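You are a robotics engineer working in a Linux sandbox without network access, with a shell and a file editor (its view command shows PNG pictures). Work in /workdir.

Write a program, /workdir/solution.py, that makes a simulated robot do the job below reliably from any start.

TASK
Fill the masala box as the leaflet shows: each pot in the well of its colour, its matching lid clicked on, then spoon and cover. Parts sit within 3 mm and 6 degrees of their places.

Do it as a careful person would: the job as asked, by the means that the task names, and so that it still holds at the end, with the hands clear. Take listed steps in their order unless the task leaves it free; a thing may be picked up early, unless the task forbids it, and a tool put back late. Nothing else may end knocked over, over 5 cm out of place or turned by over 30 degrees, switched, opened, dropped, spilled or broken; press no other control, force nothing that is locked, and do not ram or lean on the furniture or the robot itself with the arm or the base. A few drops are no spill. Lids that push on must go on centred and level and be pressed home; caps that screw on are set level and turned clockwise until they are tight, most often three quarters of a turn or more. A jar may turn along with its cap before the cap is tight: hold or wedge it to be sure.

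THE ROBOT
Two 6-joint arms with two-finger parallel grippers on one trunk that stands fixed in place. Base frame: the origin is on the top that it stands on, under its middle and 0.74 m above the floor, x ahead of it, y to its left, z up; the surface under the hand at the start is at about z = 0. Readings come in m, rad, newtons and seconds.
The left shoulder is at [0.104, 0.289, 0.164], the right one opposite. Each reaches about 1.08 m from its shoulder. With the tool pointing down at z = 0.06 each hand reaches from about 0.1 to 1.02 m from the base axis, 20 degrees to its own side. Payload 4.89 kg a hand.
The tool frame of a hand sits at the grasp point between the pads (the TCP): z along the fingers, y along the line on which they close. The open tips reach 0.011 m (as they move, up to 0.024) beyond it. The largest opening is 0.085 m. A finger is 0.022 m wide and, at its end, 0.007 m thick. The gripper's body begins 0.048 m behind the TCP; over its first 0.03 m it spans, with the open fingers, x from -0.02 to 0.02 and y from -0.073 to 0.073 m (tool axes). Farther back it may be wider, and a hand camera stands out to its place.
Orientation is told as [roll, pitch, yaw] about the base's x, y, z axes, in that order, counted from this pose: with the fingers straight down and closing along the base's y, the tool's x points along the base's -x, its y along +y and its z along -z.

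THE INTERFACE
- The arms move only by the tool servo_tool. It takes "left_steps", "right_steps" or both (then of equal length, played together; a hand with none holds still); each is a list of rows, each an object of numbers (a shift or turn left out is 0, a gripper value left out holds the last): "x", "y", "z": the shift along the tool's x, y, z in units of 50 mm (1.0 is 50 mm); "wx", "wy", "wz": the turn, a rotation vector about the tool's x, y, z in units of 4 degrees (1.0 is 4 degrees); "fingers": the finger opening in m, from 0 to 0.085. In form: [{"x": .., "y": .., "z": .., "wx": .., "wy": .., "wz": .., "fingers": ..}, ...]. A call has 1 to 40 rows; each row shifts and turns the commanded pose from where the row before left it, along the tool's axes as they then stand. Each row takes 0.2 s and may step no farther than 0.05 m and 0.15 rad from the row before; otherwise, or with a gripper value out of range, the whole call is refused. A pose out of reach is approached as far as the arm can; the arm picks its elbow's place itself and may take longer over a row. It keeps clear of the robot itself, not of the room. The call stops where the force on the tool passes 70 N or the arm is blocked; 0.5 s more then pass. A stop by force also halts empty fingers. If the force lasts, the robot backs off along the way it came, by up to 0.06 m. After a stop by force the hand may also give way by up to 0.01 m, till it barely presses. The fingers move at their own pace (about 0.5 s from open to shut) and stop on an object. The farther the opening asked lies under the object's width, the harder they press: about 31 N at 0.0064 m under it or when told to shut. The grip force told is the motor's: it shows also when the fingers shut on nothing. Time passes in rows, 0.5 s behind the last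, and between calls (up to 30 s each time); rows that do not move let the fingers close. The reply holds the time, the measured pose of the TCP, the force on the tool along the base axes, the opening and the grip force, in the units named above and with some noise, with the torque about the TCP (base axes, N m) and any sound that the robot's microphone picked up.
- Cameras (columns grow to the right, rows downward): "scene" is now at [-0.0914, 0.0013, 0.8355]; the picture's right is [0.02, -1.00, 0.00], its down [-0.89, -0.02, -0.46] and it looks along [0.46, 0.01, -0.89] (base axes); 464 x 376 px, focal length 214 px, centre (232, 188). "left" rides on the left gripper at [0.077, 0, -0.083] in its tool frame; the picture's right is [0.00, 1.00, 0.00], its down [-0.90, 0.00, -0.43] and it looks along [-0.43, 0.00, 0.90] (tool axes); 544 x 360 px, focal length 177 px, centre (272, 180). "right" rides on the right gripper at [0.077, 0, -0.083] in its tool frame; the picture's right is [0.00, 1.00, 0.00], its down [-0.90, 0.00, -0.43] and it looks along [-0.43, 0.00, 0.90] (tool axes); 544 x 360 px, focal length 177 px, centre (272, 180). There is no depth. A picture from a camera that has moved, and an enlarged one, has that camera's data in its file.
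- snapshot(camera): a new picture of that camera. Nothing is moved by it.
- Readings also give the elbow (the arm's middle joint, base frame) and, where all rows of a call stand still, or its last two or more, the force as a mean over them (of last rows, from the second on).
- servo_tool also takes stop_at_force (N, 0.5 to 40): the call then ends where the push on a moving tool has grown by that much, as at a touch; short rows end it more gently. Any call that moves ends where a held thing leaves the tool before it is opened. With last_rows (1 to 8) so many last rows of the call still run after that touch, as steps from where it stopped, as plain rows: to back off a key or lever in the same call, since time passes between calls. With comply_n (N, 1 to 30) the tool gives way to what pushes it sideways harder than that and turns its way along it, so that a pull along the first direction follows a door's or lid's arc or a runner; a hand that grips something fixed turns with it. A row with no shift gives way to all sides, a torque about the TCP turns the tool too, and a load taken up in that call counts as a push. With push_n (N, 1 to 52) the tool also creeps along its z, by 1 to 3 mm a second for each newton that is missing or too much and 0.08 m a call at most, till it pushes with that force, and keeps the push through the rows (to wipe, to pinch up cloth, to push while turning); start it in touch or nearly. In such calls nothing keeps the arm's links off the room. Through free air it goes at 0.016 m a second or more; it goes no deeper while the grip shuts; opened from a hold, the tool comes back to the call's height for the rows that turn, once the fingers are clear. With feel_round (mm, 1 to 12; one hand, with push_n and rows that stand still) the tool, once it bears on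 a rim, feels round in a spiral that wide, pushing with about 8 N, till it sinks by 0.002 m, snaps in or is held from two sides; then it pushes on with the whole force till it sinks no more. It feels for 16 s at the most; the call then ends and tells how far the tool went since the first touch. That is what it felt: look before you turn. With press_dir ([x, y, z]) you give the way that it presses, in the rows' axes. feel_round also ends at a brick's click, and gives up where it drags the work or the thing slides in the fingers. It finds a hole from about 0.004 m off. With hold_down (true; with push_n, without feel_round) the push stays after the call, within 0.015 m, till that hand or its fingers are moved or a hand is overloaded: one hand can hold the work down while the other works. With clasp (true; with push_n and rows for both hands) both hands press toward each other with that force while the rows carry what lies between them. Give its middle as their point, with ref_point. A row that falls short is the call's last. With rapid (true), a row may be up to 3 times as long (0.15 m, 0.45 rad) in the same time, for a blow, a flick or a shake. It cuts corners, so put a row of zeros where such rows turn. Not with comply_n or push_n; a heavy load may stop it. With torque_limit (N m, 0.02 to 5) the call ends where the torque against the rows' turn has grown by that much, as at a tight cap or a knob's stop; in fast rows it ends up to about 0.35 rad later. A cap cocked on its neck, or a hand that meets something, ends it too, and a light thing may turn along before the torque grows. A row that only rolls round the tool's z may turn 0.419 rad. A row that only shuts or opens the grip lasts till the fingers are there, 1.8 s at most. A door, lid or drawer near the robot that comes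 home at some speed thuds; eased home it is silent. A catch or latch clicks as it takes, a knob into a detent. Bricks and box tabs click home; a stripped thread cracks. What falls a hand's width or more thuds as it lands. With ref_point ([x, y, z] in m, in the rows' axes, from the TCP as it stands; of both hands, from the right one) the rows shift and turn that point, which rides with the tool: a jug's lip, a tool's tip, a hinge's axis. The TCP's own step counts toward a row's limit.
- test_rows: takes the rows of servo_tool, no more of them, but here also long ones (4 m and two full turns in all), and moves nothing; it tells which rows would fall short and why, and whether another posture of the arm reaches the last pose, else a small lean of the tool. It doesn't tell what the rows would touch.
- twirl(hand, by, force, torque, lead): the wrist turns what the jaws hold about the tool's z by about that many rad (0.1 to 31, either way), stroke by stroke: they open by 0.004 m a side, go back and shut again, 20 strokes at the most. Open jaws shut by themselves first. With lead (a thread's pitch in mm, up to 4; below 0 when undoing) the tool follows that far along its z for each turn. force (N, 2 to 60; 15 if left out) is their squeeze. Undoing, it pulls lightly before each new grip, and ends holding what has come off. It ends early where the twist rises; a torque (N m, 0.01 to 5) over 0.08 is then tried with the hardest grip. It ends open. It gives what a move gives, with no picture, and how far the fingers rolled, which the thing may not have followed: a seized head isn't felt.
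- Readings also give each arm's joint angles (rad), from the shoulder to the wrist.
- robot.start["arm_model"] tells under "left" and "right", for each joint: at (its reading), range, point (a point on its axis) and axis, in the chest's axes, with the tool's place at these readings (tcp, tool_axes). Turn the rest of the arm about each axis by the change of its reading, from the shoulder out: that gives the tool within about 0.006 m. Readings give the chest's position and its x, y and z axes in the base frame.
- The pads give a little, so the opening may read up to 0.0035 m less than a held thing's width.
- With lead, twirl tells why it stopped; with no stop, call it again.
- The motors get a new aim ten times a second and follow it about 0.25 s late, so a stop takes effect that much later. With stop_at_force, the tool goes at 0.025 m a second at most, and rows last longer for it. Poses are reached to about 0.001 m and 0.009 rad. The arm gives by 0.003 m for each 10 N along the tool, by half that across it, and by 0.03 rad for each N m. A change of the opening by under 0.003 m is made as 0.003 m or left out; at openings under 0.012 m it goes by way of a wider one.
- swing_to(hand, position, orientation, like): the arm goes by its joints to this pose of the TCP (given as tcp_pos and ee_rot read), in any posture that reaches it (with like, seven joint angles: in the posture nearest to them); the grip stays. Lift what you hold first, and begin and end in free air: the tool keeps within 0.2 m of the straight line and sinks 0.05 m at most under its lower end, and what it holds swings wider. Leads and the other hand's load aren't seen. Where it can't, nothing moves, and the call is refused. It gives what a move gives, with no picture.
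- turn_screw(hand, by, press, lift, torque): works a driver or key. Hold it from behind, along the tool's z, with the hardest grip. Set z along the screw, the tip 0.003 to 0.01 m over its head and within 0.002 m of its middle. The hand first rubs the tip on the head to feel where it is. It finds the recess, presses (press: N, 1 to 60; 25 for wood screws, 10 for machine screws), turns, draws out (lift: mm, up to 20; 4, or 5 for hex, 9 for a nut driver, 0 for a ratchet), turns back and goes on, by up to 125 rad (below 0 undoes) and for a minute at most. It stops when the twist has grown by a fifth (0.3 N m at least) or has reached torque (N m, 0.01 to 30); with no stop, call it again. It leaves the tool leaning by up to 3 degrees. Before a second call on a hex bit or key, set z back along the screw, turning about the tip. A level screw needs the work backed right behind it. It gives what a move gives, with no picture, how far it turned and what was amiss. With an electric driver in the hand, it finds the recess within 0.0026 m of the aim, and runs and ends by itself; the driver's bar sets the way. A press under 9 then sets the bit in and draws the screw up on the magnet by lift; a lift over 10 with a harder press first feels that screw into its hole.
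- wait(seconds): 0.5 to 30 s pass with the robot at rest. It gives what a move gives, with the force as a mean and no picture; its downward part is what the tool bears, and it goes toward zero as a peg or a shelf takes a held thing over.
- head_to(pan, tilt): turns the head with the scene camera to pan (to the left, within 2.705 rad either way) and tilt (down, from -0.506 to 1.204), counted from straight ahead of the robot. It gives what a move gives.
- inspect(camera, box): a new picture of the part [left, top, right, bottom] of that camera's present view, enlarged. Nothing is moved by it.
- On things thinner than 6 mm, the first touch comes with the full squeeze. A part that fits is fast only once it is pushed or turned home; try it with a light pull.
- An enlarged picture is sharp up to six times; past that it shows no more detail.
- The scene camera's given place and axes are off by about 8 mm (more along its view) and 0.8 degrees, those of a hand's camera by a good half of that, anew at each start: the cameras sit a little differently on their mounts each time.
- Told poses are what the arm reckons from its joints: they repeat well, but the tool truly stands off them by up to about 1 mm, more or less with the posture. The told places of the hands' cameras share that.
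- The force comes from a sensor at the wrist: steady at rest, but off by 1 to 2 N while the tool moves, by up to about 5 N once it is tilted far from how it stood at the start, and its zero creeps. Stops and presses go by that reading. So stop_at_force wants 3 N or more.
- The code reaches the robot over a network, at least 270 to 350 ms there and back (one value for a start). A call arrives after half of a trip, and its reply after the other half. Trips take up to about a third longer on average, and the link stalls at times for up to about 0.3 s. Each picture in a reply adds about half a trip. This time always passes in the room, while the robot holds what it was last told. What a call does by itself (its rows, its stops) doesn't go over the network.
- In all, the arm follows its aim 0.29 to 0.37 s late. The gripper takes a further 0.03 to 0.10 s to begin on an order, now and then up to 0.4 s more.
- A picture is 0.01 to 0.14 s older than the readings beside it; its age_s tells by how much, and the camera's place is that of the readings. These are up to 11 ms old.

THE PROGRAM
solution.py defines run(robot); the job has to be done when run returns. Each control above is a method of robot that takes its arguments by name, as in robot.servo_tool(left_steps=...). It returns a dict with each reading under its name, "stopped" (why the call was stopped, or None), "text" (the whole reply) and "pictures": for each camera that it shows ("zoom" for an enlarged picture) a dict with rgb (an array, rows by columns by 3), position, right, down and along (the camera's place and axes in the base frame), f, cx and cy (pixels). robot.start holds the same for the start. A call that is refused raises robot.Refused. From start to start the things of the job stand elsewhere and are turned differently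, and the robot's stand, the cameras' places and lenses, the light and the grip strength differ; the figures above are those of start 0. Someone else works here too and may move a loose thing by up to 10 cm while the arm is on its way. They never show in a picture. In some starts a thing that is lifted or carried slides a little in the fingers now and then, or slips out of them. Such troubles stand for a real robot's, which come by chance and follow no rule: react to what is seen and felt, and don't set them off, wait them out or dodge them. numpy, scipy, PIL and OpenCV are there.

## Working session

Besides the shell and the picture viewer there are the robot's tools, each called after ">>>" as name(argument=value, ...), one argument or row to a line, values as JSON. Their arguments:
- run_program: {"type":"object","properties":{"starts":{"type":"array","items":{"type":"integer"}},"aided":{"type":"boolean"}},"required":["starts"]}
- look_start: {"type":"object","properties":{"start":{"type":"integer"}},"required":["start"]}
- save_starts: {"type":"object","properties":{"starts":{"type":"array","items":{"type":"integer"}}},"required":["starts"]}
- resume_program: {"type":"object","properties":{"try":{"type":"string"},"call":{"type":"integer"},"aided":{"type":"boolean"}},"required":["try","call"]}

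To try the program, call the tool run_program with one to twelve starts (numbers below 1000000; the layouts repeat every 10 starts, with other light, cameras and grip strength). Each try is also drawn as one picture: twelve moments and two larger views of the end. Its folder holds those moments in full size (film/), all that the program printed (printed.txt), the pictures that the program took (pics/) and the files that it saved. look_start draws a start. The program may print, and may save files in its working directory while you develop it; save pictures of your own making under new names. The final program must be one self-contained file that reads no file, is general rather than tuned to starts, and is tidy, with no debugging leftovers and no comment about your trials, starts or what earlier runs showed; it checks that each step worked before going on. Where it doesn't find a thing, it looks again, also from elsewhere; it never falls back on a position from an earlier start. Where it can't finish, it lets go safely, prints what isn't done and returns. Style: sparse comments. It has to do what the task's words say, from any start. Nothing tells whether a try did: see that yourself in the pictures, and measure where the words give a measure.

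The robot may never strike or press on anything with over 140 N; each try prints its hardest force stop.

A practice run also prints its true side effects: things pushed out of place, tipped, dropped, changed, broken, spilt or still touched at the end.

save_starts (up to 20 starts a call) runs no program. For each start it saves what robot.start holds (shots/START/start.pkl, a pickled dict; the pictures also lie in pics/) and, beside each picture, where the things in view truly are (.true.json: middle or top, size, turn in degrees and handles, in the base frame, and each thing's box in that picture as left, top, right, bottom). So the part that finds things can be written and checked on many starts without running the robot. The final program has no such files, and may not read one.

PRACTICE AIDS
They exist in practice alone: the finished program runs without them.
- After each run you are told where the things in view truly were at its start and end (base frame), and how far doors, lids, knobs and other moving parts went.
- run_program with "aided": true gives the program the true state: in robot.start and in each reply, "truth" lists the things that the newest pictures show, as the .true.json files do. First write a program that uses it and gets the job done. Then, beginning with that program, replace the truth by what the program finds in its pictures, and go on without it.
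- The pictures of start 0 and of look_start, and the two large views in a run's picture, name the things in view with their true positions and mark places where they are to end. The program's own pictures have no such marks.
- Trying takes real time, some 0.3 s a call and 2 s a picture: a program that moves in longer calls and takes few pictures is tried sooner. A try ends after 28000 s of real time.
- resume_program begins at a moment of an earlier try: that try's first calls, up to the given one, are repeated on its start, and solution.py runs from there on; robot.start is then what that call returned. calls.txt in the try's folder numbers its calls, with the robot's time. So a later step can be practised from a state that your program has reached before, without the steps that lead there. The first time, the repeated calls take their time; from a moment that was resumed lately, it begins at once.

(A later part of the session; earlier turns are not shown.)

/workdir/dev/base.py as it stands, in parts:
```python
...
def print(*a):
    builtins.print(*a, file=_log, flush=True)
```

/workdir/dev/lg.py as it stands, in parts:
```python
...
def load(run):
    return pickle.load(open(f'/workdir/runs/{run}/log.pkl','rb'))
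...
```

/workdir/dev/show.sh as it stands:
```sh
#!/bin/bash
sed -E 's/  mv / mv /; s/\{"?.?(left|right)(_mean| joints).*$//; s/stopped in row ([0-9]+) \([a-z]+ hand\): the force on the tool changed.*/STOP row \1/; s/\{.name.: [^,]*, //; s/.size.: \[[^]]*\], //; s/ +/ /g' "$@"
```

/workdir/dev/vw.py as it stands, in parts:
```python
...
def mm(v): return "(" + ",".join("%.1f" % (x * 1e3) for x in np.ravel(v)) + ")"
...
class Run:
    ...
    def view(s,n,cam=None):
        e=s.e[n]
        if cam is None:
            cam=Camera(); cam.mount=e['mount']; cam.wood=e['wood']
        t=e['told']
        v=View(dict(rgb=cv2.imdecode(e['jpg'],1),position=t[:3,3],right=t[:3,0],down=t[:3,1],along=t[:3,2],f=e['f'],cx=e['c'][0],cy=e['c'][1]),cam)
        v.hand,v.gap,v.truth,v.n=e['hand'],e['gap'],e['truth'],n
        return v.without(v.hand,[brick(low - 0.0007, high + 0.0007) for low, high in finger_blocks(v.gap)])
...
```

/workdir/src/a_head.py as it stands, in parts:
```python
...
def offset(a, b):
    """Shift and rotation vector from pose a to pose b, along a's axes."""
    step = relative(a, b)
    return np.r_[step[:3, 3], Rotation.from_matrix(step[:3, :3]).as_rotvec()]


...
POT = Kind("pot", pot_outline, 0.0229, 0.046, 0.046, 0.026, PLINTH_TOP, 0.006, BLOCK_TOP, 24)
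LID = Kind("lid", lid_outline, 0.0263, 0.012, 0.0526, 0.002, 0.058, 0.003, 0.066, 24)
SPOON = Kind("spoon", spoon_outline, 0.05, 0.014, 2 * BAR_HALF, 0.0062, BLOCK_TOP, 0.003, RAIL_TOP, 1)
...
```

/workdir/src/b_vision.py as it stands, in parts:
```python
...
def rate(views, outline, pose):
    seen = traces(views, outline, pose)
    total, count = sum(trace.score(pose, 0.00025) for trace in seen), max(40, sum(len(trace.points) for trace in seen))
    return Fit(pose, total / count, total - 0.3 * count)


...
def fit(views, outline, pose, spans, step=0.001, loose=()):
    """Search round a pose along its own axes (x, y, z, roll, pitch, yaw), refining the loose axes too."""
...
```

View /workdir/v/a.png

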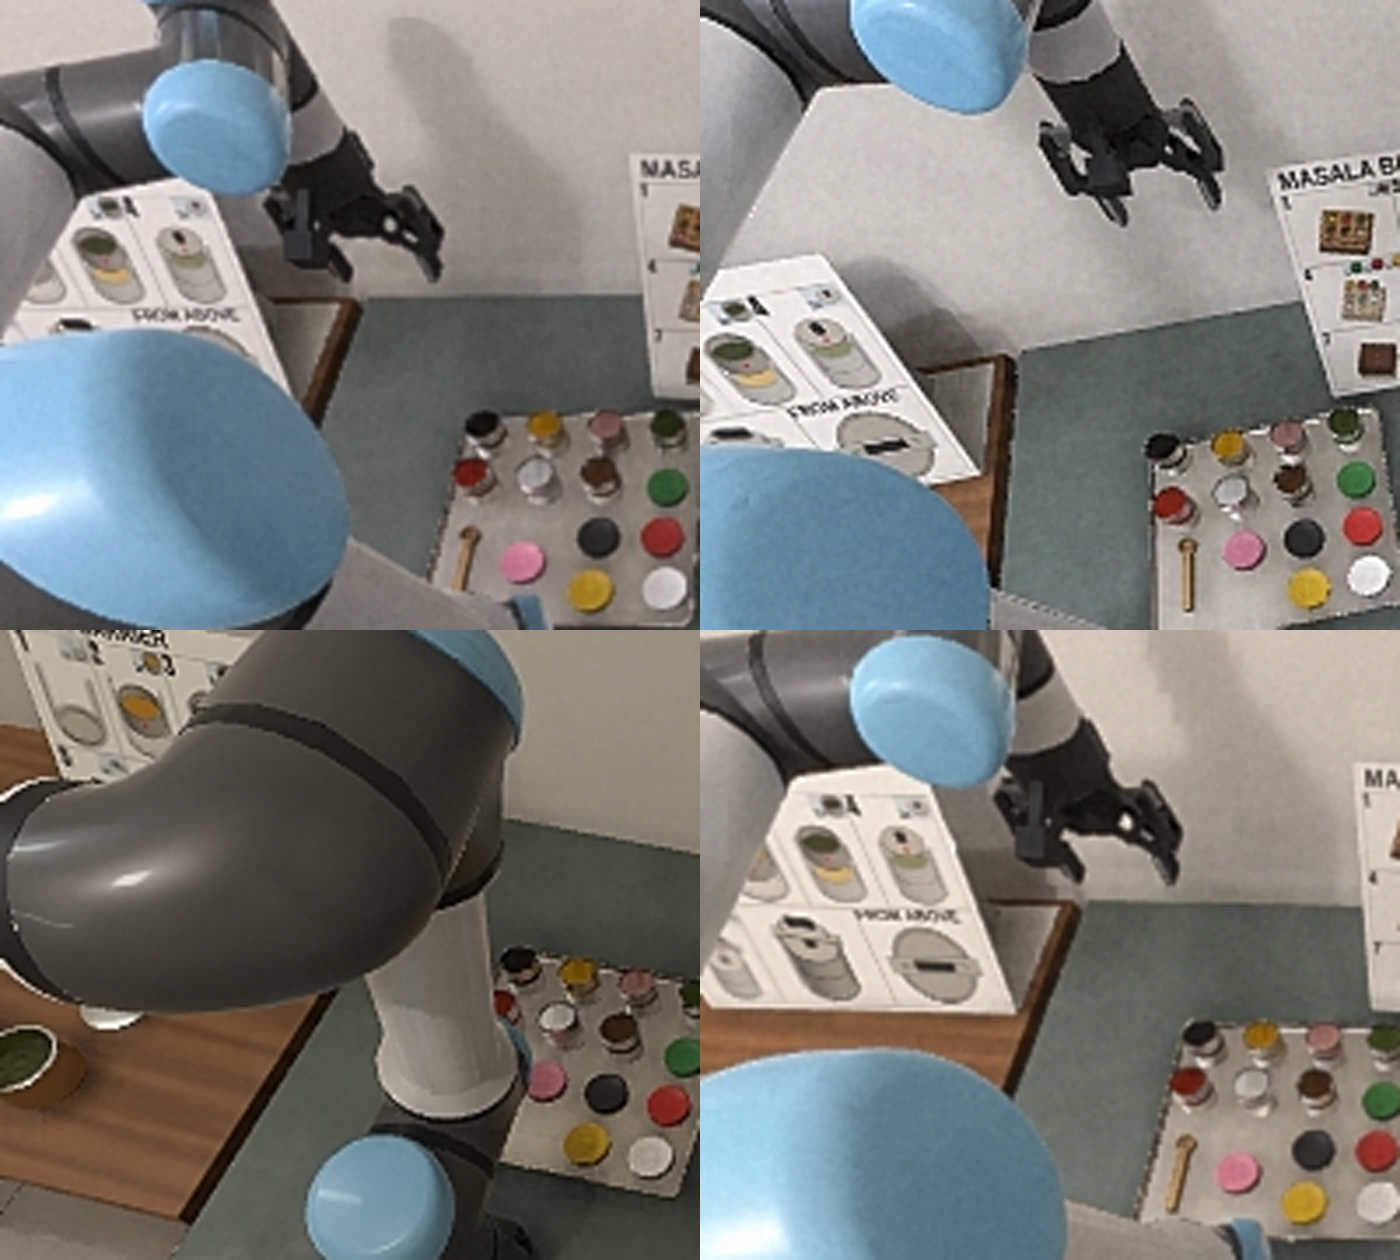

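```bash
cd /workdir; python3 - <<'E'
import pickle
for s in range(20):
    d=pickle.load(open(f'shots/{s}/start.pkl','rb')); print(s,d['left_tcp_pos'],d['right_tcp_pos'],d['left_ee_rot'],d['right_ee_rot'])
E
grep -h -E "SLID" runs/016_start*/dev.txt | cut -c1-150; for s in 0 1 2 3 4 6; do echo $s; grep -E " over " runs/016_start$s/dev.txt | awk '{printf "%s ", $NF}'; echo; done
```

```text
0 [0.5032, 0.4294, 0.2646] [0.5413, -0.1476, 0.3228] [0.0, 0.0, 0.0] [0.0, 0.0, 0.0]
1 [0.5155, 0.222, 0.3349] [0.5079, -0.2389, 0.2939] [0.0, 0.0, 0.0] [0.0, 0.002, 0.0]
2 [0.5165, 0.2195, 0.2989] [0.5354, -0.1686, 0.334] [0.0, 0.0, 0.0] [0.0, -0.002, 0.0]
3 [0.162, 0.7992, 0.3477] [0.5609, 0.0116, 0.3136] [0.0, 0.0, 0.0] [0.0, -0.002, 0.0]
4 [0.1678, 0.7969, 0.3075] [0.6537, -0.2824, 0.2727] [0.0, 0.0, 0.0] [-0.002, -0.002, 0.0]
5 [0.4548, 0.3289, 0.3062] [0.5378, -0.16, 0.2939] [0.002, -0.002, 0.0] [0.0, 0.0, 0.0]
6 [0.6155, 0.452, 0.3234] [0.5398, -0.1546, 0.2574] [0.0, 0.0, 0.0] [0.0, 0.0, 0.0]
7 [0.6558, 0.3144, 0.2966] [0.5373, -0.1613, 0.3332] [0.0, 0.0, 0.0] [0.0, 0.0, 0.002]
8 [0.6118, 0.3791, 0.2596] [0.607, -0.1285, 0.2563] [0.0, 0.002, 0.002] [0.0, 0.0, 0.0]
9 [0.17, 0.7905, 0.2876] [0.4728, 0.0454, 0.2991] [0.003, 0.004, -0.002] [0.0, 0.0, 0.0]
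10 [0.4775, 0.3934, 0.2975] [0.5546, -0.0844, 0.2923] [0.0, 0.0, 0.0] [-0.002, 0.0, -0.002]
11 [0.6397, 0.3135, 0.2721] [0.5312, -0.181, 0.2945] [0.002, -0.002, 0.0] [0.0, 0.0, 0.0]
12 [0.5717, 0.3119, 0.2957] [0.588, -0.2902, 0.3198] [0.0, 0.002, 0.0] [-0.001, 0.002, 0.0]
13 [0.433, 0.481, 0.2841] [0.4739, 0.0273, 0.2861] [0.0, 0.0, 0.0] [0.0, 0.0, 0.0]
14 [0.3235, 0.781, 0.2619] [0.6532, -0.282, 0.272] [0.0, 0.0, 0.004] [0.0, 0.0, -0.002]
15 [0.4847, 0.2819, 0.2756] [0.544, -0.1368, 0.3065] [-0.002, -0.002, 0.0] [0.0, 0.0, 0.0]
16 [0.5329, 0.3693, 0.2686] [0.5526, -0.0987, 0.3021] [0.0, -0.002, 0.002] [0.002, -0.001, 0.0]
17 [0.5706, 0.2187, 0.2723] [0.5391, -0.1552, 0.3029] [0.0, 0.0, -0.002] [0.0, -0.002, 0.0]
18 [0.5938, 0.3231, 0.3273] [0.5475, -0.1223, 0.3101] [0.0, 0.0, 0.0] [0.002, -0.002, 0.0]
19 [0.1572, 0.783, 0.3127] [0.4715, 0.056, 0.259] [0.0, 0.0, 0.0] [0.0, 0.0, 0.0]
[282 517s]  SLID brown lid (-1.5,-0.1,4.0,-0.0,120.7,0.0) true (292.0,-55.0,84.0) y-69 t0
[395 726s]  SLID cover (10.9,-1.1,0.8,13.0,-129.3,5.0) true (274.0,-84.0,66.0) y111 t8
[175 360s]  SLID yellow lid (0.5,0.1,-0.6,-0.0,-94.4,-0.0) true (362.0,207.0,83.0) y168 t0
[238 488s]  SLID brown lid (0.1,0.0,0.0,-0.0,-55.0,0.0) true (343.0,155.0,83.0) y-168 t1
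[284 573s]  SLID white lid (-2.0,0.0,3.2,0.0,4.7,0.0) true (320.0,-24.0,85.0) y73 t0
[331 660s]  SLID spoon (1.1,-0.2,-0.3,0.1,-230.9,-6.1) true (223.0,-6.0,82.0) y-88 t1
[245 495s]  SLID brown lid (-0.9,0.1,-0.2,-0.0,98.2,-0.0) true (191.0,-86.0,64.0) y-9 t1
[270 555s]  SLID black lid (0.2,-0.0,0.5,-0.0,-94.3,-0.0) true (199.0,-20.0,62.0) y128 t6
0
(-0.4,0.1) (0.3,0.1) (-0.1,-0.1) (-0.4,0.4) (0.1,-0.9) (-0.1,-1.0) (0.1,-0.1) (-0.2,0.5) (-0.5,0.1) (-0.3,-0.4) (-0.2,0.8) (0.2,-0.8) (0.0,0.7) (0.1,-0.7) (-0.7,-0.0) (-0.4,-0.4) 
1

2
(-0.1,0.5) (-0.1,0.5) (0.4,0.3) (-0.5,0.4) (0.1,0.1) (-0.2,0.4) (0.1,-0.2) (-0.0,0.3) (0.0,0.3) (-0.3,-0.1) (-0.4,-0.8) (0.3,0.2) (0.1,-0.1) (-0.1,0.2) (-0.4,-0.3) (-0.1,0.1) 
3
(-0.4,-0.3) (0.3,-0.5) (0.2,0.1) (-0.2,-0.1) (-0.0,0.4) (0.4,-1.0) (-0.5,-0.2) (-0.5,-0.1) (-0.3,0.1) (-0.0,0.5) (0.5,0.3) (0.2,-0.5) (0.2,0.2) (-0.1,-0.5) (0.0,-0.5) (-0.3,-0.2) 
4
(0.4,0.1) (0.6,-1.0) (-0.1,0.1) (-0.3,0.3) (-0.6,-0.3) (-0.2,0.5) (-0.6,-0.3) (0.3,-0.1) (-0.3,-0.3) (-0.3,-0.2) (-0.1,0.0) (0.1,-0.6) (0.2,-0.3) (-0.3,-0.2) (-0.2,0.4) (0.4,0.3) 
6
(0.4,-0.5) (0.2,0.1) (-0.1,0.3) (0.7,0.4) (-0.1,0.4) (-0.3,0.3) (-0.4,0.6) (-0.6,-0.7) (-0.7,0.3) (-0.5,-0.0) (0.0,-0.2) (0.2,-0.3) (-0.3,0.2) (0.1,-0.1) (-0.6,0.1) (0.2,-0.8) 
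```

```bash
cd /workdir/dev; cat > t15.py <<'E'
from vw import *
import sys
O=dict(lid_outline=LID,pot_outline=POT,spoon_outline=SPOON)
want=sys.argv[1]
for name in ['016_start%d'%s for s in (0,2,3,4,6)]:
    r=Run(name)
    for f in r.fits:
        if f['kind']==want+'_outline' and f['args'] and tuple(f['args'][0])==(0.001,0,0.001,0,0.02):
            v=r.view(f['n']); o=O[f['kind']].outline; g=f['guess']
            h0=rate([v],o,g)
            h1=fit([v],o,g,(0.001,0,0.001),0.001,(1,))
            h2=fit([v],o,g,(0.009,0,0.009),0.0015,(1,))
            h3=fit([v],o,g,(0.009,0,0.009,0,0.3),0.0015,(1,))
            print(name[-1],f['n'],'e0 %.1f'%h0.evidence,'| %.1f'%h1.evidence,mm(offset(g,h1.pose)[:3]),'| %.1f'%h2.evidence,mm(offset(g,h2.pose)[:3]),'| %.1f'%h3.evidence,mm(offset(g,h3.pose)[[0,1,2,4]]),'q%.2f'%h1.support)
E
python3 t15.py lid; python3 t15.py spoon
```

```text
0 171 e0 32.4 | 33.6 (-0.4,0.0,0.1) | 33.6 (-0.4,0.0,0.0) | 33.1 (0.0,0.1,-1.7,-188.9) q0.69
0 195 e0 33.1 | 34.2 (-0.1,-0.2,0.4) | 34.2 (-0.1,-0.2,0.4) | 34.2 (-0.1,-0.2,0.4,0.0) q0.69
0 215 e0 30.4 | 30.1 (-0.3,-0.0,0.5) | 30.1 (-0.3,-0.0,0.5) | 30.0 (-0.4,-0.0,0.6,2.3) q0.65
0 235 e0 18.7 | 18.5 (-0.3,-0.1,0.0) | 18.7 (-0.2,-0.1,0.0) | 19.3 (0.6,-0.0,-0.1,-163.3) q0.56
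0 239 e0 7.7 | 8.4 (-0.1,0.1,-0.1) | 8.4 (-0.1,0.1,0.1) | 8.2 (-0.7,-0.1,1.5,93.5) q0.42
0 261 e0 24.2 | 24.5 (0.0,-0.0,-0.1) | 24.6 (0.0,-0.0,-0.1) | 24.5 (0.4,-0.0,-0.5,-9.7) q0.58
0 265 e0 23.3 | 23.9 (-1.3,-0.0,1.9) | 24.6 (-1.1,-0.1,1.6) | 25.1 (-0.5,-0.0,1.1,-21.1) q0.58
0 284 e0 21.3 | 27.8 (-1.1,0.0,1.2) | 28.1 (-0.7,-0.0,0.9) | 27.9 (-0.9,0.0,1.1,-2.2) q0.63
0 308 e0 29.5 | 30.6 (-0.4,-0.0,0.9) | 30.6 (-0.5,-0.0,0.9) | 26.5 (0.0,0.0,-0.9,-193.4) q0.66
2 219 e0 34.9 | 34.8 (-0.3,0.1,0.6) | 34.8 (-0.3,0.1,0.7) | 34.2 (-0.2,0.1,0.6,-3.5) q0.71
2 242 e0 31.9 | 31.8 (-0.1,0.1,0.1) | 31.7 (-0.2,0.0,0.2) | 31.9 (0.0,0.0,-0.0,-4.0) q0.67
2 262 e0 26.7 | 26.1 (-0.2,0.1,0.4) | 26.1 (-0.2,0.1,0.5) | 26.4 (-0.0,0.1,0.3,-4.6) q0.61
2 282 e0 16.9 | 18.0 (-0.7,-0.2,1.9) | 18.2 (-0.8,-0.2,2.2) | 20.1 (-1.5,0.0,4.4,135.5) q0.57
2 306 e0 31.1 | 30.4 (-0.2,0.2,0.1) | 30.5 (-0.2,0.2,0.1) | 30.4 (-0.0,0.1,-0.0,-3.1) q0.66
2 326 e0 32.0 | 31.9 (-0.6,0.1,0.6) | 31.8 (-0.6,0.1,0.6) | 31.4 (-0.2,0.1,0.3,-9.8) q0.68
2 349 e0 29.6 | 30.0 (-0.1,0.0,0.4) | 30.1 (-0.1,-0.0,0.4) | 30.0 (-0.2,-0.0,0.5,1.3) q0.65
3 175 e0 27.2 | 27.5 (-0.3,0.1,0.6) | 27.9 (-0.3,0.1,0.6) | 28.5 (0.6,0.1,-0.8,-118.4) q0.70
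3 198 e0 30.8 | 30.0 (-0.2,0.1,0.3) | 30.0 (-0.2,0.1,0.2) | 29.9 (-0.2,0.1,0.3,-0.3) q0.64
3 218 e0 24.7 | 25.0 (0.2,0.2,-0.4) | 25.4 (0.2,0.2,-0.6) | 25.4 (0.4,0.2,-0.7,-6.6) q0.58
3 238 e0 21.4 | 21.3 (-0.2,0.0,0.3) | 22.0 (-0.2,0.1,0.7) | 21.6 (0.3,0.0,0.0,-78.0) q0.60
3 261 e0 27.3 | 28.9 (0.1,0.0,-0.4) | 28.8 (0.0,0.0,-0.4) | 28.8 (-0.2,0.0,-0.1,10.8) q0.64
3 284 e0 19.6 | 32.5 (-1.9,0.0,3.1) | 31.9 (-2.0,0.1,3.2) | 33.0 (-1.2,-0.0,1.6,-160.3) q0.70
3 307 e0 32.2 | 32.9 (-0.5,0.1,0.9) | 32.9 (-0.5,0.1,0.9) | 33.0 (-0.6,0.1,1.1,8.7) q0.68
4 174 e0 27.5 | 28.1 (0.0,-0.1,0.5) | 28.1 (0.0,-0.1,0.6) | 28.8 (0.1,-0.1,0.3,-12.2) q0.73
4 197 e0 27.2 | 26.5 (-0.2,-0.2,0.5) | 26.3 (-0.2,-0.3,0.5) | 26.2 (-0.2,-0.3,0.5,-0.8) q0.62
4 217 e0 20.1 | 20.8 (0.0,-0.1,-0.2) | 20.8 (0.0,-0.0,-0.2) | 21.0 (0.1,-0.0,-0.3,-3.6) q0.55
4 220 e0 24.0 | 23.6 (-0.7,0.0,1.3) | 23.5 (-0.7,0.0,1.3) | 24.1 (-0.2,0.0,0.6,-20.1) q0.59
4 239 e0 19.7 | 19.7 (-0.2,-0.2,0.3) | 19.7 (-0.2,-0.2,0.4) | 19.8 (-0.1,-0.2,0.2,-13.0) q0.59
4 262 e0 33.3 | 33.7 (0.0,-0.1,-0.4) | 33.6 (0.0,-0.1,-0.4) | 33.7 (0.0,-0.1,-0.3,1.3) q0.70
4 285 e0 23.2 | 26.2 (-0.2,-0.1,1.9) | 26.2 (-0.2,-0.1,1.9) | 28.8 (1.7,-0.1,1.4,-351.4) q0.68
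4 308 e0 28.5 | 29.2 (-0.2,-0.1,0.9) | 29.2 (-0.2,-0.1,0.9) | 24.4 (-0.1,-0.2,-0.3,-161.7) q0.65
6 173 e0 33.3 | 32.1 (-0.3,0.0,0.9) | 32.1 (-0.3,-0.0,0.9) | 32.2 (-0.5,0.0,1.2,7.7) q0.68
6 177 e0 26.7 | 26.7 (-0.2,0.1,0.6) | 26.1 (-0.3,0.1,0.8) | 26.8 (0.5,0.2,-0.4,-32.1) q0.62
6 199 e0 26.5 | 25.9 (-0.1,0.1,0.2) | 25.8 (-0.1,0.1,0.2) | 25.8 (-0.1,0.1,0.3,1.1) q0.61
6 220 e0 31.1 | 30.8 (-0.0,-0.1,0.1) | 30.8 (-0.0,-0.1,0.1) | 30.9 (0.1,-0.1,0.0,-3.8) q0.65
6 241 e0 20.0 | 20.4 (-0.3,-0.1,0.1) | 20.6 (-0.3,-0.0,-0.1) | 20.6 (-0.6,-0.1,0.4,42.7) q0.59
6 245 e0 17.2 | 20.7 (-0.2,0.3,-1.6) | 20.8 (-0.3,0.1,-1.2) | 20.4 (-0.8,0.2,-0.2,96.7) q0.60
6 267 e0 29.6 | 29.4 (-0.0,-0.0,0.2) | 29.4 (-0.0,-0.0,0.2) | 29.6 (0.2,-0.0,0.0,-6.9) q0.64
6 270 e0 19.0 | 22.0 (-2.3,0.1,4.0) | 22.8 (-5.0,-0.7,6.4) | 31.6 (0.5,-0.0,0.2,-101.1) q0.57
6 289 e0 30.6 | 34.9 (-0.7,-0.1,1.2) | 34.9 (-0.7,-0.1,1.2) | 34.9 (-0.5,-0.1,1.1,-3.2) q0.72
6 312 e0 32.3 | 33.1 (-0.3,0.1,0.7) | 33.1 (-0.3,0.1,0.7) | 33.6 (-0.4,0.1,1.0,7.7) q0.68
0 332 e0 10.2 | 10.4 (-0.0,0.1,0.1) | 10.4 (-0.1,0.1,0.1) | 11.3 (-0.3,0.1,0.8,17.3) q0.56
2 372 e0 11.9 | 12.3 (-0.1,0.1,0.4) | 12.3 (-0.2,0.1,0.4) | 12.3 (-0.1,0.1,0.4,6.5) q0.61
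3 331 e0 7.0 | 7.0 (0.3,0.1,0.0) | 7.2 (-0.0,-0.1,-8.4) | 9.7 (0.8,-0.0,1.0,-299.0) q0.47
4 331 e0 11.2 | 11.2 (-0.0,0.1,0.1) | 11.2 (-0.1,0.1,0.2) | 11.1 (-0.2,0.1,0.6,17.1) q0.58
6 335 e0 24.6 | 26.0 (0.1,0.3,0.1) | 26.0 (0.1,0.3,-0.1) | 26.2 (-0.2,0.3,-0.3,12.7) q0.76
```

```bash
cd /workdir; grep -n -B4 -A3 "feel_round" runs/016_start*/dev.txt | grep -v " fit " | sed -E 's/runs\/016_start//; s/\/dev.txt//' | dev/show.sh | cut -c1-230 | head -90
```

```text
0-376-[238 466s] mv l 14 stop_at_force=5 (401.0,-14.4,89.7) -0.00 0.56 -1.02 F [0.0, 3.1, 0.0] gap 0.0528 30.8 STOP touch 
0-379-[239 466s] held brown lid (-0.2,0.1,0.1,0.0,22.1,-0.0) true (398.0,-10.0,64.0) y79 t2
0:380:[240 474s] mv l 3 push_n=8 feel_round=4 press_dir=[-0.53 0. 0.85] (397.0,-13.3,83.9) 0.01 0.54 -0.99 F [1.4, 3.2, 0.6] gap 0.0528 30.4 STOP it sank and bears again, or is held from two sides; the commanded pose is now the me
0-381-[240 474s] down brown lid (-3.0,-1.7,0.7,12.0,13.3,23.9)
0-382-[241 476s] mv l 1 (397.3,-13.2,82.8) 0.01 0.54 -0.99 F [0.6, 3.3, -0.6] gap 0.0636 0.0 
0-383-[242 478s] mv l 3 (410.7,-35.1,148.0) 0.01 0.54 -0.99 F [0.3, 3.0, -1.1] gap 0.0636 0.1 
--
0-418-[264 520s] mv l 14 stop_at_force=5 (331.2,-13.6,86.8) 0.00 0.01 0.81 F [-0.1, 0.2, -0.2] gap 0.0528 31.1 STOP touch 
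0-421-[265 520s] held black lid (-0.3,-0.0,0.8,-0.0,-26.4,-0.0) true (331.0,-14.0,64.0) y136 t2
0:422:[266 525s] mv l 3 push_n=8 feel_round=4 press_dir=[-0.01 0. 1. ] (331.1,-13.4,80.3) 0.01 0.01 0.81 F [0.2, 0.4, 1.6] gap 0.0528 30.7 STOP it sank and bears again, or is held from two sides; the commanded pose is now the meas
0-423-[266 525s] down black lid (-0.1,-0.0,0.2,4.9,-30.1,2.8)
0-424-[267 526s] mv l 1 (331.1,-13.4,80.3) 0.01 0.01 0.81 F [0.2, 0.1, -0.3] gap 0.0636 0.1 
0-425-[268 528s] mv l 3 (331.7,-13.0,152.1) 0.01 0.01 0.81 F [0.2, 0.1, -0.5] gap 0.0636 0.0 
--
3-102-[58 120s] mv l 22 stop_at_force=7 (356.6,159.2,84.1) -0.00 -0.01 0.06 F [0.3, 0.3, -0.8] gap 0.0459 44.0 STOP touch 
3-105-[59 120s] held yellow pot (0.1,0.0,0.0,0.0,-2.1,-0.0) true (357.0,159.0,36.0) y-85 t0
3:106:[60 139s] mv l 3 push_n=8 feel_round=4 press_dir=[0.01 0. 1. ] (354.6,157.0,68.6) -0.01 -0.00 0.08 F [-4.7, -3.8, 8.9] gap 0.0459 43.6 {'the left tool went since the first touch': '[-0.0021, -0.0022, 0.0001]'}
3-107-[60 139s] down yellow pot (-1.9,-2.9,-0.5,-7.1,2.6,17.8)
3-108-[61 141s] mv l 1 (354.8,156.9,68.5) -0.01 -0.01 0.08 F [0.1, 0.3, -0.3] gap 0.0577 0.1 
3-109-[62 143s] mv l 3 (355.2,158.7,138.0) 0.00 -0.01 0.09 F [-0.2, 0.3, -0.2] gap 0.0577 0.0 
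--
3-228-[142 296s] mv l 22 stop_at_force=7 (294.6,20.4,84.1) -0.01 -0.00 -0.73 F [-0.3, 0.4, -0.7] gap 0.0459 43.3 STOP touch 
3-231-[143 296s] held white pot (0.1,-0.0,0.1,0.0,-6.8,0.0) true (295.0,20.0,36.0) y-131 t0
3:232:[144 305s] mv l 3 push_n=8 feel_round=4 press_dir=[0. 0.01 1. ] (291.4,20.8,68.2) 0.00 -0.01 -0.72 F [0.2, 0.0, -0.4] gap 0.0459 43.7 STOP it sank and bears again, or is held from two sides; the commanded pose is now the mea
3-233-[144 305s] down white pot (-1.8,-2.0,-0.0,8.5,-12.8,15.8)
3-234-[145 306s] mv l 1 (291.8,20.9,68.2) 0.01 -0.01 -0.72 F [0.4, 0.2, -0.3] gap 0.0577 0.1 
3-235-[146 308s] mv l 3 (291.6,21.2,140.6) 0.00 -0.01 -0.72 F [0.3, 0.4, -0.3] gap 0.0577 0.0 
--
4-251-[158 304s] mv l 22 stop_at_force=7 (261.9,143.3,84.5) 0.00 -0.01 0.08 F [0.3, 0.0, -0.5] gap 0.0461 26.7 STOP touch 
4-254-[159 304s] held pink pot (0.2,0.1,-0.2,0.0,-4.8,0.0) true (263.0,144.0,36.0) y-82 t1
4:255:[160 312s] mv l 3 push_n=8 feel_round=4 press_dir=[0.01 0. 1. ] (258.1,141.4,68.6) -0.00 -0.01 0.11 F [-0.5, 0.4, 1.4] gap 0.0461 26.4 STOP it sank and bears again, or is held from two sides; the commanded pose is now the me
4-256-[160 312s] down pink pot (-3.6,-2.0,0.1,0.4,-8.7,26.7)
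4-257-[161 313s] mv l 1 (258.3,141.5,68.5) 0.00 -0.01 0.11 F [0.4, 0.8, 0.1] gap 0.0569 0.1 
4-258-[162 314s] mv l 3 (257.1,141.4,140.3) -0.00 -0.01 0.11 F [0.4, 0.6, -0.1] gap 0.0569 0.0 
--
4-348-[219 421s] mv l 14 stop_at_force=5 (403.6,23.6,86.2) 0.00 0.01 1.14 F [0.4, 0.9, 0.4] gap 0.052 27.2 STOP touch 
4-351-[220 421s] held green lid (-0.2,0.0,0.7,0.0,-19.6,-0.0) true (404.0,23.0,64.0) y-151 t1
4:352:[221 430s] mv l 3 push_n=8 feel_round=4 press_dir=[-0.01 -0. 1. ] (399.6,22.3,80.9) -0.01 0.00 1.16 F [0.7, 1.0, 1.5] gap 0.052 27.0 STOP it sank and bears again, or is held from two sides; the commanded pose is now the meas
4-353-[221 430s] down green lid (-3.0,2.5,1.1,-14.3,-19.9,21.9)
4-354-[222 431s] mv l 1 (399.9,22.3,80.9) -0.01 0.00 1.16 F [0.8, 0.6, 0.3] gap 0.0641 0.1 
4-355-[223 432s] mv l 3 (399.5,22.5,153.0) -0.02 0.00 1.16 F [0.1, 0.5, 0.1] gap 0.0644 0.1 
--
6-104-[59 119s] mv l 22 stop_at_force=7 (129.6,-84.1,83.6) 0.00 -0.00 -0.07 F [-0.4, 1.1, 1.4] gap 0.0461 25.7 STOP touch 
6-107-[60 119s] held yellow pot (0.1,0.0,-0.1,0.0,1.7,0.0) true (130.0,-84.0,36.0) y-94 t0
6:108:[61 138s] mv l 3 push_n=8 feel_round=4 press_dir=[ 0. -0. 1.] (127.0,-82.4,67.0) -0.00 0.00 -0.06 F [-7.4, -3.5, 7.4] gap 0.0461 26.0 {'the left tool went since the first touch': '[-0.0025, 0.0016, -0.0005]'}
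6-109-[61 138s] down yellow pot (-2.6,0.4,-0.7,-3.5,5.2,5.4)
6-110-[62 140s] mv l 1 (126.9,-82.5,67.0) -0.00 0.00 -0.06 F [0.1, -0.2, 0.5] gap 0.0568 0.0 
6-111-[63 141s] mv l 3 (129.4,-81.1,135.6) 0.00 -0.00 -0.05 F [0.0, 0.4, -0.8] gap 0.0568 0.1 
--
6-180-[109 228s] mv l 22 stop_at_force=7 (193.2,-89.7,84.1) -0.00 -0.00 -0.11 F [0.1, 0.5, -1.8] gap 0.0461 26.1 STOP touch 
6-183-[110 228s] held brown pot (0.0,0.0,-0.2,-0.0,2.6,-0.0) true (193.0,-90.0,36.0) y-96 t0
6:184:[111 247s] mv l 3 push_n=8 feel_round=4 press_dir=[0. 0. 1.] (191.5,-86.1,67.7) -0.00 -0.00 -0.04 F [2.4, -0.7, 7.0] gap 0.0461 26.0 {'the left tool went since the first touch': '[-0.0019, 0.0042, -0.0003]'}
6-185-[111 247s] down brown pot (-1.7,3.6,-0.9,-4.1,0.5,66.0)
6-186-[112 249s] mv l 1 (191.4,-86.0,67.6) -0.00 -0.00 -0.04 F [-0.1, -0.1, 0.0] gap 0.0568 0.1 
6-187-[113 250s] mv l 3 (189.7,-85.5,137.4) -0.01 -0.00 -0.04 F [1.0, -0.1, -0.7] gap 0.0568 0.0 
--
6-282-[176 367s] mv l 14 stop_at_force=5 (127.0,-78.4,87.4) -0.00 0.17 0.93 F [1.0, -0.2, 0.1] gap 0.0528 25.5 STOP touch 
6-285-[177 367s] held yellow lid (0.3,0.1,-0.1,0.0,-23.7,-0.0) true (127.0,-79.0,64.0) y143 t1
6:286:[178 376s] mv l 3 push_n=8 feel_round=4 press_dir=[-0.17 0. 0.99] (123.3,-78.5,81.6) -0.02 0.16 0.94 F [1.7, -0.2, 0.8] gap 0.0528 25.6 STOP it sank and bears again, or is held from two sides; the commanded pose is now the m
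6-287-[178 376s] down yellow lid (-2.4,2.3,1.1,-15.0,-24.2,6.5)
6-288-[179 378s] mv l 1 (123.4,-78.5,81.5) -0.02 0.16 0.94 F [1.2, -0.4, 0.0] gap 0.064 0.0 
6-289-[180 379s] mv l 3 (127.5,-71.8,152.7) -0.02 0.16 0.94 F [1.0, -0.6, -0.8] gap 0.064 0.1 
--
6-388-[244 495s] mv l 14 stop_at_force=5 (196.0,-88.7,89.4) 0.00 0.58 -0.37 F [1.1, 1.0, 0.0] gap 0.052 25.8 STOP touch 
6-391-[245 495s] SLID brown lid (-0.9,0.1,-0.2,-0.0,98.2,-0.0) true (191.0,-86.0,64.0) y-9 t1
6:392:[246 514s] mv l 3 push_n=8 feel_round=4 press_dir=[-0.55 -0. 0.84] (198.0,-86.0,82.9) 0.01 0.58 -0.35 F [-5.9, 1.6, 8.1] gap 0.052 25.9 {'the left tool went since the first touch': '[0.0018, 0.0031, -0.0002]'}
6-393-[246 514s] down brown lid (0.3,3.3,-0.3,-3.7,101.3,19.1)
6-394-[247 516s] mv l 1 (197.8,-86.1,83.0) 0.00 0.58 -0.35 F [1.1, 1.3, -1.4] gap 0.064 0.1 
6-395-[248 517s] mv l 3 (224.9,-95.5,144.4) 0.01 0.58 -0.35 F [1.2, 0.8, -1.3] gap 0.064 0.2 
--
6-429-[269 555s] mv l 14 stop_at_force=5 (199.1,-20.0,86.5) 0.00 0.01 0.67 F [1.3, 0.8, -0.6] gap 0.0528 25.6 STOP touch 
6-432-[270 555s] SLID black lid (0.2,-0.0,0.5,-0.0,-94.3,-0.0) true (199.0,-20.0,62.0) y128 t6
6:433:[271 563s] mv l 3 push_n=8 feel_round=4 press_dir=[-0.01 -0. 1. ] (195.5,-20.4,81.0) -0.01 0.01 0.68 F [1.3, 1.0, 0.6] gap 0.0528 26.3 STOP it sank and bears again, or is held from two sides; the commanded pose is now the me
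6-434-[271 563s] down black lid (-2.8,1.4,1.3,-9.0,-99.6,11.5)
6-435-[272 565s] mv l 1 (195.7,-20.3,81.0) -0.01 0.01 0.68 F [0.9, 1.1, -0.5] gap 0.064 0.2 
6-436-[273 566s] mv l 3 (195.5,-19.7,152.2) -0.01 0.01 0.68 F [1.1, 0.2, -0.2] gap 0.064 0.1 
```

```bash
cd /workdir/dev; python3 t15.py pot | cut -c1-140
```

```text
0 56 e0 45.4 | 46.9 (-0.1,0.1,-0.3) | 46.8 (-0.0,0.1,-0.3) | 47.0 (-0.3,0.1,-0.2,7.5) q0.75
0 72 e0 38.7 | 39.8 (0.0,-0.1,-0.3) | 39.8 (-0.0,-0.1,-0.3) | 39.7 (-0.1,-0.1,-0.2,1.8) q0.69
0 88 e0 37.9 | 38.8 (0.0,-0.2,-0.4) | 38.8 (0.0,-0.2,-0.4) | 38.9 (0.1,-0.2,-0.4,-1.1) q0.67
0 104 e0 42.8 | 42.8 (-0.3,-0.1,0.2) | 43.2 (-0.1,-0.1,-0.1) | 42.8 (-0.3,-0.1,0.2,1.7) q0.71
0 121 e0 44.2 | 44.5 (-0.0,-0.0,-0.3) | 44.9 (0.2,-0.0,-0.6) | 44.7 (-0.1,-0.1,-0.3,1.7) q0.72
0 138 e0 41.9 | 40.8 (-0.2,0.1,0.1) | 40.9 (-0.2,0.1,0.1) | 41.1 (-0.2,0.1,0.1,-1.8) q0.69
0 155 e0 35.7 | 36.1 (-0.2,-0.0,-0.1) | 36.0 (-0.2,-0.0,-0.1) | 35.5 (-0.4,-0.1,-0.1,5.4) q0.65
2 56 e0 45.5 | 46.7 (-0.2,0.2,-0.1) | 46.7 (-0.2,0.2,-0.1) | 46.7 (-0.4,0.2,-0.0,3.2) q0.75
2 72 e0 44.9 | 46.5 (-0.1,0.2,-0.1) | 47.2 (0.3,0.2,-0.9) | 46.2 (0.1,0.2,-0.1,-3.5) q0.75
2 88 e0 11.7 | 42.6 (-0.1,0.1,-1.8) | 42.6 (-0.1,0.1,-1.8) | 42.6 (-0.5,0.1,-1.7,8.0) q0.72
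2 131 e0 40.0 | 39.2 (-0.2,0.2,0.1) | 39.2 (-0.2,0.2,0.1) | 39.2 (-0.1,0.2,0.1,-1.6) q0.68
2 169 e0 43.3 | 44.3 (-0.1,0.2,-0.1) | 44.5 (-0.0,0.2,-0.3) | 44.3 (-0.1,0.2,-0.1,0.0) q0.75
2 186 e0 36.3 | 37.2 (-0.3,0.4,0.2) | 37.6 (2.7,-0.1,-6.6) | 38.1 (2.2,-0.1,-6.7,15.5) q0.67
2 202 e0 39.1 | 39.6 (-0.3,0.1,0.1) | 39.6 (-0.3,0.1,0.1) | 39.6 (-0.2,0.1,0.1,-1.5) q0.70
3 56 e0 45.3 | 46.8 (0.0,0.1,-0.4) | 46.8 (0.0,0.1,-0.4) | 47.0 (-0.3,0.1,-0.3,8.2) q0.75
3 59 e0 46.6 | 47.0 (0.0,0.0,0.1) | 47.1 (0.0,0.0,0.1) | 47.1 (0.1,0.0,0.1,-2.2) q0.75
3 74 e0 45.6 | 46.8 (-0.0,-0.1,-0.3) | 47.1 (0.1,-0.1,-0.5) | 47.0 (-0.2,-0.1,-0.2,3.3) q0.74
3 91 e0 41.8 | 41.7 (0.0,0.0,-0.3) | 42.1 (0.2,0.0,-0.6) | 42.2 (0.1,0.0,-0.6,3.5) q0.70
3 107 e0 43.2 | 44.0 (-0.1,-0.0,-0.3) | 44.1 (0.1,-0.0,-0.5) | 44.1 (-0.2,-0.0,-0.2,2.5) q0.72
3 123 e0 47.3 | 47.5 (-0.1,0.1,-0.1) | 47.7 (-0.2,0.1,-0.1) | 47.5 (-0.3,0.1,-0.0,3.3) q0.75
3 139 e0 45.8 | 45.1 (-0.4,0.1,0.2) | 45.2 (-0.4,0.1,0.3) | 44.9 (-0.5,0.1,0.3,2.5) q0.74
3 143 e0 46.2 | 46.2 (-0.1,0.1,0.1) | 46.2 (-0.1,0.1,0.1) | 46.8 (0.1,0.0,0.1,-4.8) q0.75
3 158 e0 32.3 | 33.5 (-0.2,0.1,-0.2) | 33.5 (-0.2,0.1,-0.1) | 33.0 (2.0,0.2,-11.9,91.7) q0.62
4 56 e0 48.5 | 49.0 (-0.0,-0.0,-0.2) | 48.9 (-0.0,-0.1,-0.2) | 48.9 (-0.2,-0.0,-0.1,2.7) q0.77
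4 72 e0 42.4 | 45.8 (-0.0,-0.3,-0.3) | 46.3 (-0.0,-0.3,-0.3) | 46.2 (-0.2,-0.3,-0.3,2.9) q0.74
4 89 e0 42.6 | 43.1 (0.0,-0.2,-0.2) | 42.7 (0.0,-0.2,-0.2) | 43.1 (0.1,-0.2,-0.2,-1.9) q0.73
4 105 e0 43.6 | 44.9 (-0.1,-0.1,-0.2) | 44.9 (-0.1,-0.1,-0.2) | 44.9 (-0.1,-0.1,-0.2,1.3) q0.73
4 121 e0 44.7 | 45.0 (-0.1,-0.1,-0.1) | 45.3 (0.0,-0.2,-0.3) | 45.3 (0.0,-0.2,-0.4,1.1) q0.74
4 138 e0 47.3 | 45.6 (-0.4,-0.2,0.2) | 45.5 (-0.4,-0.2,0.2) | 46.1 (-0.3,-0.2,0.2,-1.8) q0.74
4 155 e0 37.9 | 38.6 (-0.3,-0.1,0.2) | 38.4 (-0.3,-0.2,0.2) | 38.5 (-0.7,-0.2,0.4,7.5) q0.67
4 159 e0 37.7 | 37.9 (0.1,0.1,-0.2) | 38.4 (0.1,0.1,-0.2) | 38.5 (0.2,0.1,-0.2,-4.6) q0.67
6 56 e0 46.9 | 47.5 (-0.1,-0.1,-0.1) | 47.5 (-0.1,-0.1,-0.0) | 47.4 (-0.2,-0.1,-0.0,3.3) q0.76
6 60 e0 45.9 | 46.5 (0.1,0.0,-0.1) | 46.5 (0.1,0.0,-0.1) | 46.5 (0.1,0.0,-0.1,1.8) q0.75
6 75 e0 44.2 | 43.9 (-0.1,-0.0,0.1) | 43.9 (-0.1,-0.0,0.1) | 44.0 (-0.1,-0.0,0.0,-1.3) q0.72
6 91 e0 35.7 | 37.6 (-0.2,0.1,-0.1) | 37.8 (-0.1,0.1,-0.3) | 37.5 (-0.2,0.1,-0.1,0.0) q0.66
6 107 e0 44.6 | 44.5 (-0.2,-0.1,0.1) | 44.5 (-0.2,-0.1,0.1) | 44.5 (-0.2,-0.1,0.1,0.6) q0.74
6 110 e0 48.7 | 49.2 (0.1,0.0,-0.2) | 49.2 (0.1,0.0,-0.2) | 49.2 (0.0,0.0,-0.2,2.3) q0.78
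6 125 e0 42.6 | 42.6 (0.0,-0.1,0.1) | 43.7 (0.5,-0.1,-0.9) | 42.6 (0.1,-0.1,0.1,-1.9) q0.73
6 141 e0 37.7 | 37.4 (-0.3,-0.0,0.2) | 37.9 (3.4,-0.1,-7.1) | 39.3 (0.2,-0.0,0.2,-14.0) q0.66
6 157 e0 44.5 | 44.0 (-0.3,-0.1,0.2) | 44.0 (-0.3,-0.1,0.3) | 43.9 (-0.4,-0.1,0.3,2.8) q0.73
```

```bash
cd /workdir; for s in 2 3; do grep -A5 "== click" runs/016_start$s/dev.txt | grep -E "click|mv l (9|1[0-9]) " | dev/show.sh | cut -c1-170; done; grep -h "SETBACK" runs/016_start*/dev.txt; ls runs/016_start2; tail -c 1500 runs/016_start2/printed.txt
```

```text
[224 412s] == click yellow lid
[226 415s] mv l 9 (313.1,1.3,167.0) -0.01 0.00 -0.00 F [-1.6, 0.0, -0.5] gap 0.064 0.1 
[247 452s] == click red lid
[249 458s] mv l 13 stop_at_force=3 (335.7,-60.6,94.6) 0.00 -0.00 -0.43 F [-1.2, 0.8, 0.1] gap 0.0 22.4 STOP touch 
[250 461s] mv l 9 (335.8,-61.5,92.5) 0.00 -0.01 -0.43 F [-3.7, 4.4, 23.8] gap 0.0 22.8 {'heard': 'snap'}
[267 489s] == click green lid
[269 495s] mv l 12 stop_at_force=3 (358.9,-122.6,94.6) -0.01 -0.00 -0.43 F [-0.7, 0.1, 0.4] gap 0.0 23.4 STOP touch 
[270 498s] mv l 9 (359.3,-123.0,92.7) -0.01 -0.00 -0.43 F [-4.7, 2.8, 23.1] gap 0.0 22.7 {'heard': 'snap'}
[288 527s] == click brown lid
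[290 531s] mv l 9 (251.6,-22.5,167.6) -0.01 0.00 -0.01 F [-1.5, -0.1, -1.1] gap 0.064 0.1 
[311 567s] == click black lid
[313 572s] mv l 12 stop_at_force=3 (274.0,-84.7,94.3) -0.00 0.00 -0.43 F [-1.3, 0.7, 0.3] gap 0.0 23.1 STOP touch 
[314 575s] mv l 9 (274.6,-85.1,93.9) -0.01 0.00 -0.43 F [-5.0, 4.0, 25.8] gap 0.0 23.0 
[331 604s] == click white lid
[354 647s] == click pink lid
[356 652s] mv l 15 (188.9,-45.7,166.8) 0.00 0.01 -0.00 F [-1.6, 0.3, -0.8] gap 0.0636 0.1 
[180 369s] == click yellow lid
[203 417s] == click red lid
[205 423s] mv l 12 stop_at_force=3 (357.3,88.7,94.4) 0.00 -0.01 -0.49 F [0.4, 0.1, 1.4] gap 0.0 33.8 STOP touch 
[206 426s] mv l 9 (357.9,88.3,92.5) 0.00 -0.01 -0.49 F [-5.4, 3.5, 27.0] gap 0.0 34.0 {'heard': 'snap'}
[223 456s] == click green lid
[225 462s] mv l 12 stop_at_force=3 (359.1,23.1,94.3) -0.00 0.00 0.82 F [-0.2, 0.6, 1.3] gap 0.0 33.9 STOP touch 
[226 465s] mv l 9 (359.6,22.6,93.5) -0.00 0.00 0.82 F [-5.6, 2.1, 28.1] gap 0.0 34.2 
[243 497s] == click brown lid
[245 502s] mv l 10 (288.8,153.1,167.1) -0.00 0.00 -0.50 F [0.3, 0.6, -0.3] gap 0.064 0.1 
[266 540s] == click black lid
[268 544s] mv l 9 (291.5,86.2,166.5) -0.00 -0.00 0.00 F [0.4, -0.1, 0.3] gap 0.0636 0.1 
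[289 582s] == click white lid
[291 586s] mv l 11 (292.4,21.0,166.1) -0.00 0.00 -0.00 F [0.3, -0.2, 0.0] gap 0.0636 0.1 
[313 626s] == click pink lid
[76 113s] SETBACK the hand cannot get there with the yellow pot
[99 113s] SETBACK the hand cannot get there with the yellow pot
[122 113s] SETBACK the hand cannot get there with the yellow pot
[177 205s] SETBACK the hand cannot get there with the yellow pot
[200 205s] SETBACK the hand cannot get there with the yellow pot
[200 205s] SETBACK dev limit
[101 194s] SETBACK the left hand did not arrive (stopped in row 5 (left hand): the held thing left the tool; the commanded pose is now the measured one)
[139 261s] SETBACK the black pot is not where it was
[349 666s] SETBACK the cover is not where it was
calls.txt
dev.txt
film
film.png
pics
printed.txt
solution.py
views.pkl
The box is filled and covered.
```

```bash
cd /workdir; awk -F'[][ ]' '$2>=305 && $2<=316' runs/016_start2/dev.txt | dev/show.sh | cut -c1-200; echo; awk -F'[][ ]' '$2>=217 && $2<=228' runs/016_start3/dev.txt | dev/show.sh | cut -c1-200; grep -h "heard" runs/016_start*/dev.txt | dev/show.sh | awk '{print $1,$2,$4,$5,$6,$7,$(NF-8),$(NF-7),$(NF-6),$(NF-5),$NF}' | column -t | head -50
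```

```text
[305 558s] mv l 11 (324.4,-106.7,106.2) -0.00 0.00 -0.43 F [-1.5, 0.6, -0.6] gap 0.0528 32.5 
[306 558s] fit 306 lid (324.4,-105.0,83.7)y-24.2 t0.1 q0.66 n85 moved (0.0,0.2,-0.0)
[306 558s] fit 306 lid (324.4,-105.0,83.7)y-24.2 t0.1 q0.66 n85 moved (0.0,0.1,-0.0)
[306 558s] held black lid (-0.1,0.1,-0.0,-0.0,-3.2,-0.0) true (324.0,-106.0,83.0) y66 t0
[306 558s] fit 306 box (270.3,-83.9,0.0)y-69.5 t0.0 q0.72 n139 moved (-0.5,-0.2,0.0)
[306 558s] fit 306 sunk (274.5,-83.2,20.0)y-69.5 t0.0 q0.70 n96 moved (0.4,-0.7,0.0)
[307 560s] mv l 2 (274.6,-84.6,106.0) -0.00 0.00 -0.43 F [-0.9, 0.6, -1.2] gap 0.0528 33.4 
[307 560s] over black lid (0.3,0.2)
[308 564s] mv l 14 stop_at_force=5 (274.6,-84.6,81.1) -0.00 0.00 -0.43 F [-0.6, 0.2, 0.3] gap 0.0528 33.0 STOP touch 
[308 564s] down black lid (0.3,0.2,0.5,0.7,-2.7,4.0)
[309 565s] mv l 1 (274.5,-84.6,81.1) -0.00 0.00 -0.43 F [-1.2, 0.7, -0.3] gap 0.0636 0.0 {'heard': 'snap'}
[310 567s] mv l 3 (274.1,-84.3,153.4) -0.00 -0.00 -0.43 F [-1.5, 0.6, -0.9] gap 0.0636 0.1 
[311 567s] fit 311 box (270.3,-83.7,0.0)y-69.5 t0.0 q0.72 n162 moved (0.0,0.2,0.0)
[311 567s] fit 311 sunk (274.7,-83.2,58.0)y-69.5 t0.0 q0.65 n108 moved (0.6,-0.8,-0.0)
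[311 567s] fit 311 sunk (271.9,-80.9,20.0)y-69.5 t0.0 q0.28 n112 moved (-2.1,1.4,-0.0)
[311 567s] SEATED black lid (1.0,0.3,0.0) y-0.0 true (274.0,-84.0,58.0) y66 t0
[311 567s] == click black lid
[312 569s] mv l 1 (273.7,-84.3,114.8) -0.00 0.00 -0.43 F [-1.4, 0.1, -0.8] gap 0.0 24.6 
[313 572s] mv l 12 stop_at_force=3 (274.0,-84.7,94.3) -0.00 0.00 -0.43 F [-1.3, 0.7, 0.3] gap 0.0 23.1 STOP touch 
[314 575s] mv l 9 (274.6,-85.1,93.9) -0.01 0.00 -0.43 F [-5.0, 4.0, 25.8] gap 0.0 23.0 
[315 576s] mv l 2 (273.8,-84.1,132.7) -0.00 0.00 -0.43 F [-1.2, 0.5, -0.8] gap 0.0 24.8 
[315 576s] == attend white lid
[316 576s] chose 0s (197.7,124.1,28.5)y40.0 t9.7 room (5.2) r (339.2)

[217 447s] mv l 9 (395.6,63.1,104.7) 0.00 -0.01 0.82 F [0.5, 0.4, 0.0] gap 0.0529 43.7 
[218 447s] fit 218 lid (396.5,64.3,82.2)y47.1 t0.6 q0.59 n89 moved (0.1,0.4,-0.7)
[218 447s] fit 218 lid (396.4,64.3,82.3)y47.1 t0.6 q0.59 n89 moved (0.1,0.4,-0.7)
[218 447s] held green lid (0.4,0.2,-0.7,-0.0,-6.7,-0.0) true (396.0,63.0,83.0) y88 t0
[218 447s] fit 218 box (286.6,87.0,0.0)y-88.1 t0.0 q0.69 n115 moved (-0.0,0.2,0.0)
[218 447s] fit 218 sunk (359.7,23.7,20.0)y-88.1 t0.0 q0.69 n96 moved (1.0,0.3,-0.0)
[219 450s] mv l 2 (358.6,22.9,105.4) -0.00 0.01 0.82 F [0.4, 0.6, 0.1] gap 0.0529 44.4 
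[219 450s] over green lid (-0.0,0.5)
[220 453s] mv l 14 stop_at_force=5 (358.9,22.8,80.0) -0.00 0.00 0.82 F [-0.7, 0.2, 4.1] gap 0.0529 43.5 
[220 453s] down green lid (0.1,0.2,-0.5,-0.3,-0.6,3.1)
[221 455s] mv l 1 (359.1,22.9,79.0) -0.00 0.00 0.82 F [-0.1, 0.2, 0.9] gap 0.0636 0.0 {'heard': 'snap'}
[222 456s] mv l 3 (359.1,22.8,150.2) -0.00 0.00 0.82 F [-0.1, 0.8, -0.2] gap 0.0636 0.1 
[223 456s] fit 223 box (286.8,87.2,0.0)y-88.0 t0.0 q0.71 n85 moved (0.2,0.2,0.0)
[223 456s] fit 223 sunk (359.9,23.8,58.0)y-88.0 t0.0 q0.64 n109 moved (0.8,0.2,-0.0)
[223 456s] fit 223 sunk (360.8,20.7,20.0)y-88.0 t0.0 q0.32 n111 moved (1.8,-2.9,-0.0)
[223 456s] SEATED green lid (-0.1,0.8,0.0) y-0.0 true (359.0,22.0,58.0) y88 t0
[223 456s] == click green lid
[224 459s] mv l 1 (358.9,23.0,114.5) -0.00 0.00 0.82 F [0.3, 0.5, 0.1] gap 0.0 35.4 
[225 462s] mv l 12 stop_at_force=3 (359.1,23.1,94.3) -0.00 0.00 0.82 F [-0.2, 0.6, 1.3] gap 0.0 33.9 STOP touch 
[226 465s] mv l 9 (359.6,22.6,93.5) -0.00 0.00 0.82 F [-5.6, 2.1, 28.1] gap 0.0 34.2 
[227 467s] mv l 2 (358.8,23.4,131.7) 0.00 0.00 0.82 F [0.1, 0.3, -0.6] gap 0.0 34.7 
[227 467s] == attend brown lid
[228 467s] chose 0s (170.3,517.8,25.1)y20.0 t33.2 room (4.8) r (275.1)bash: column: command not found
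```

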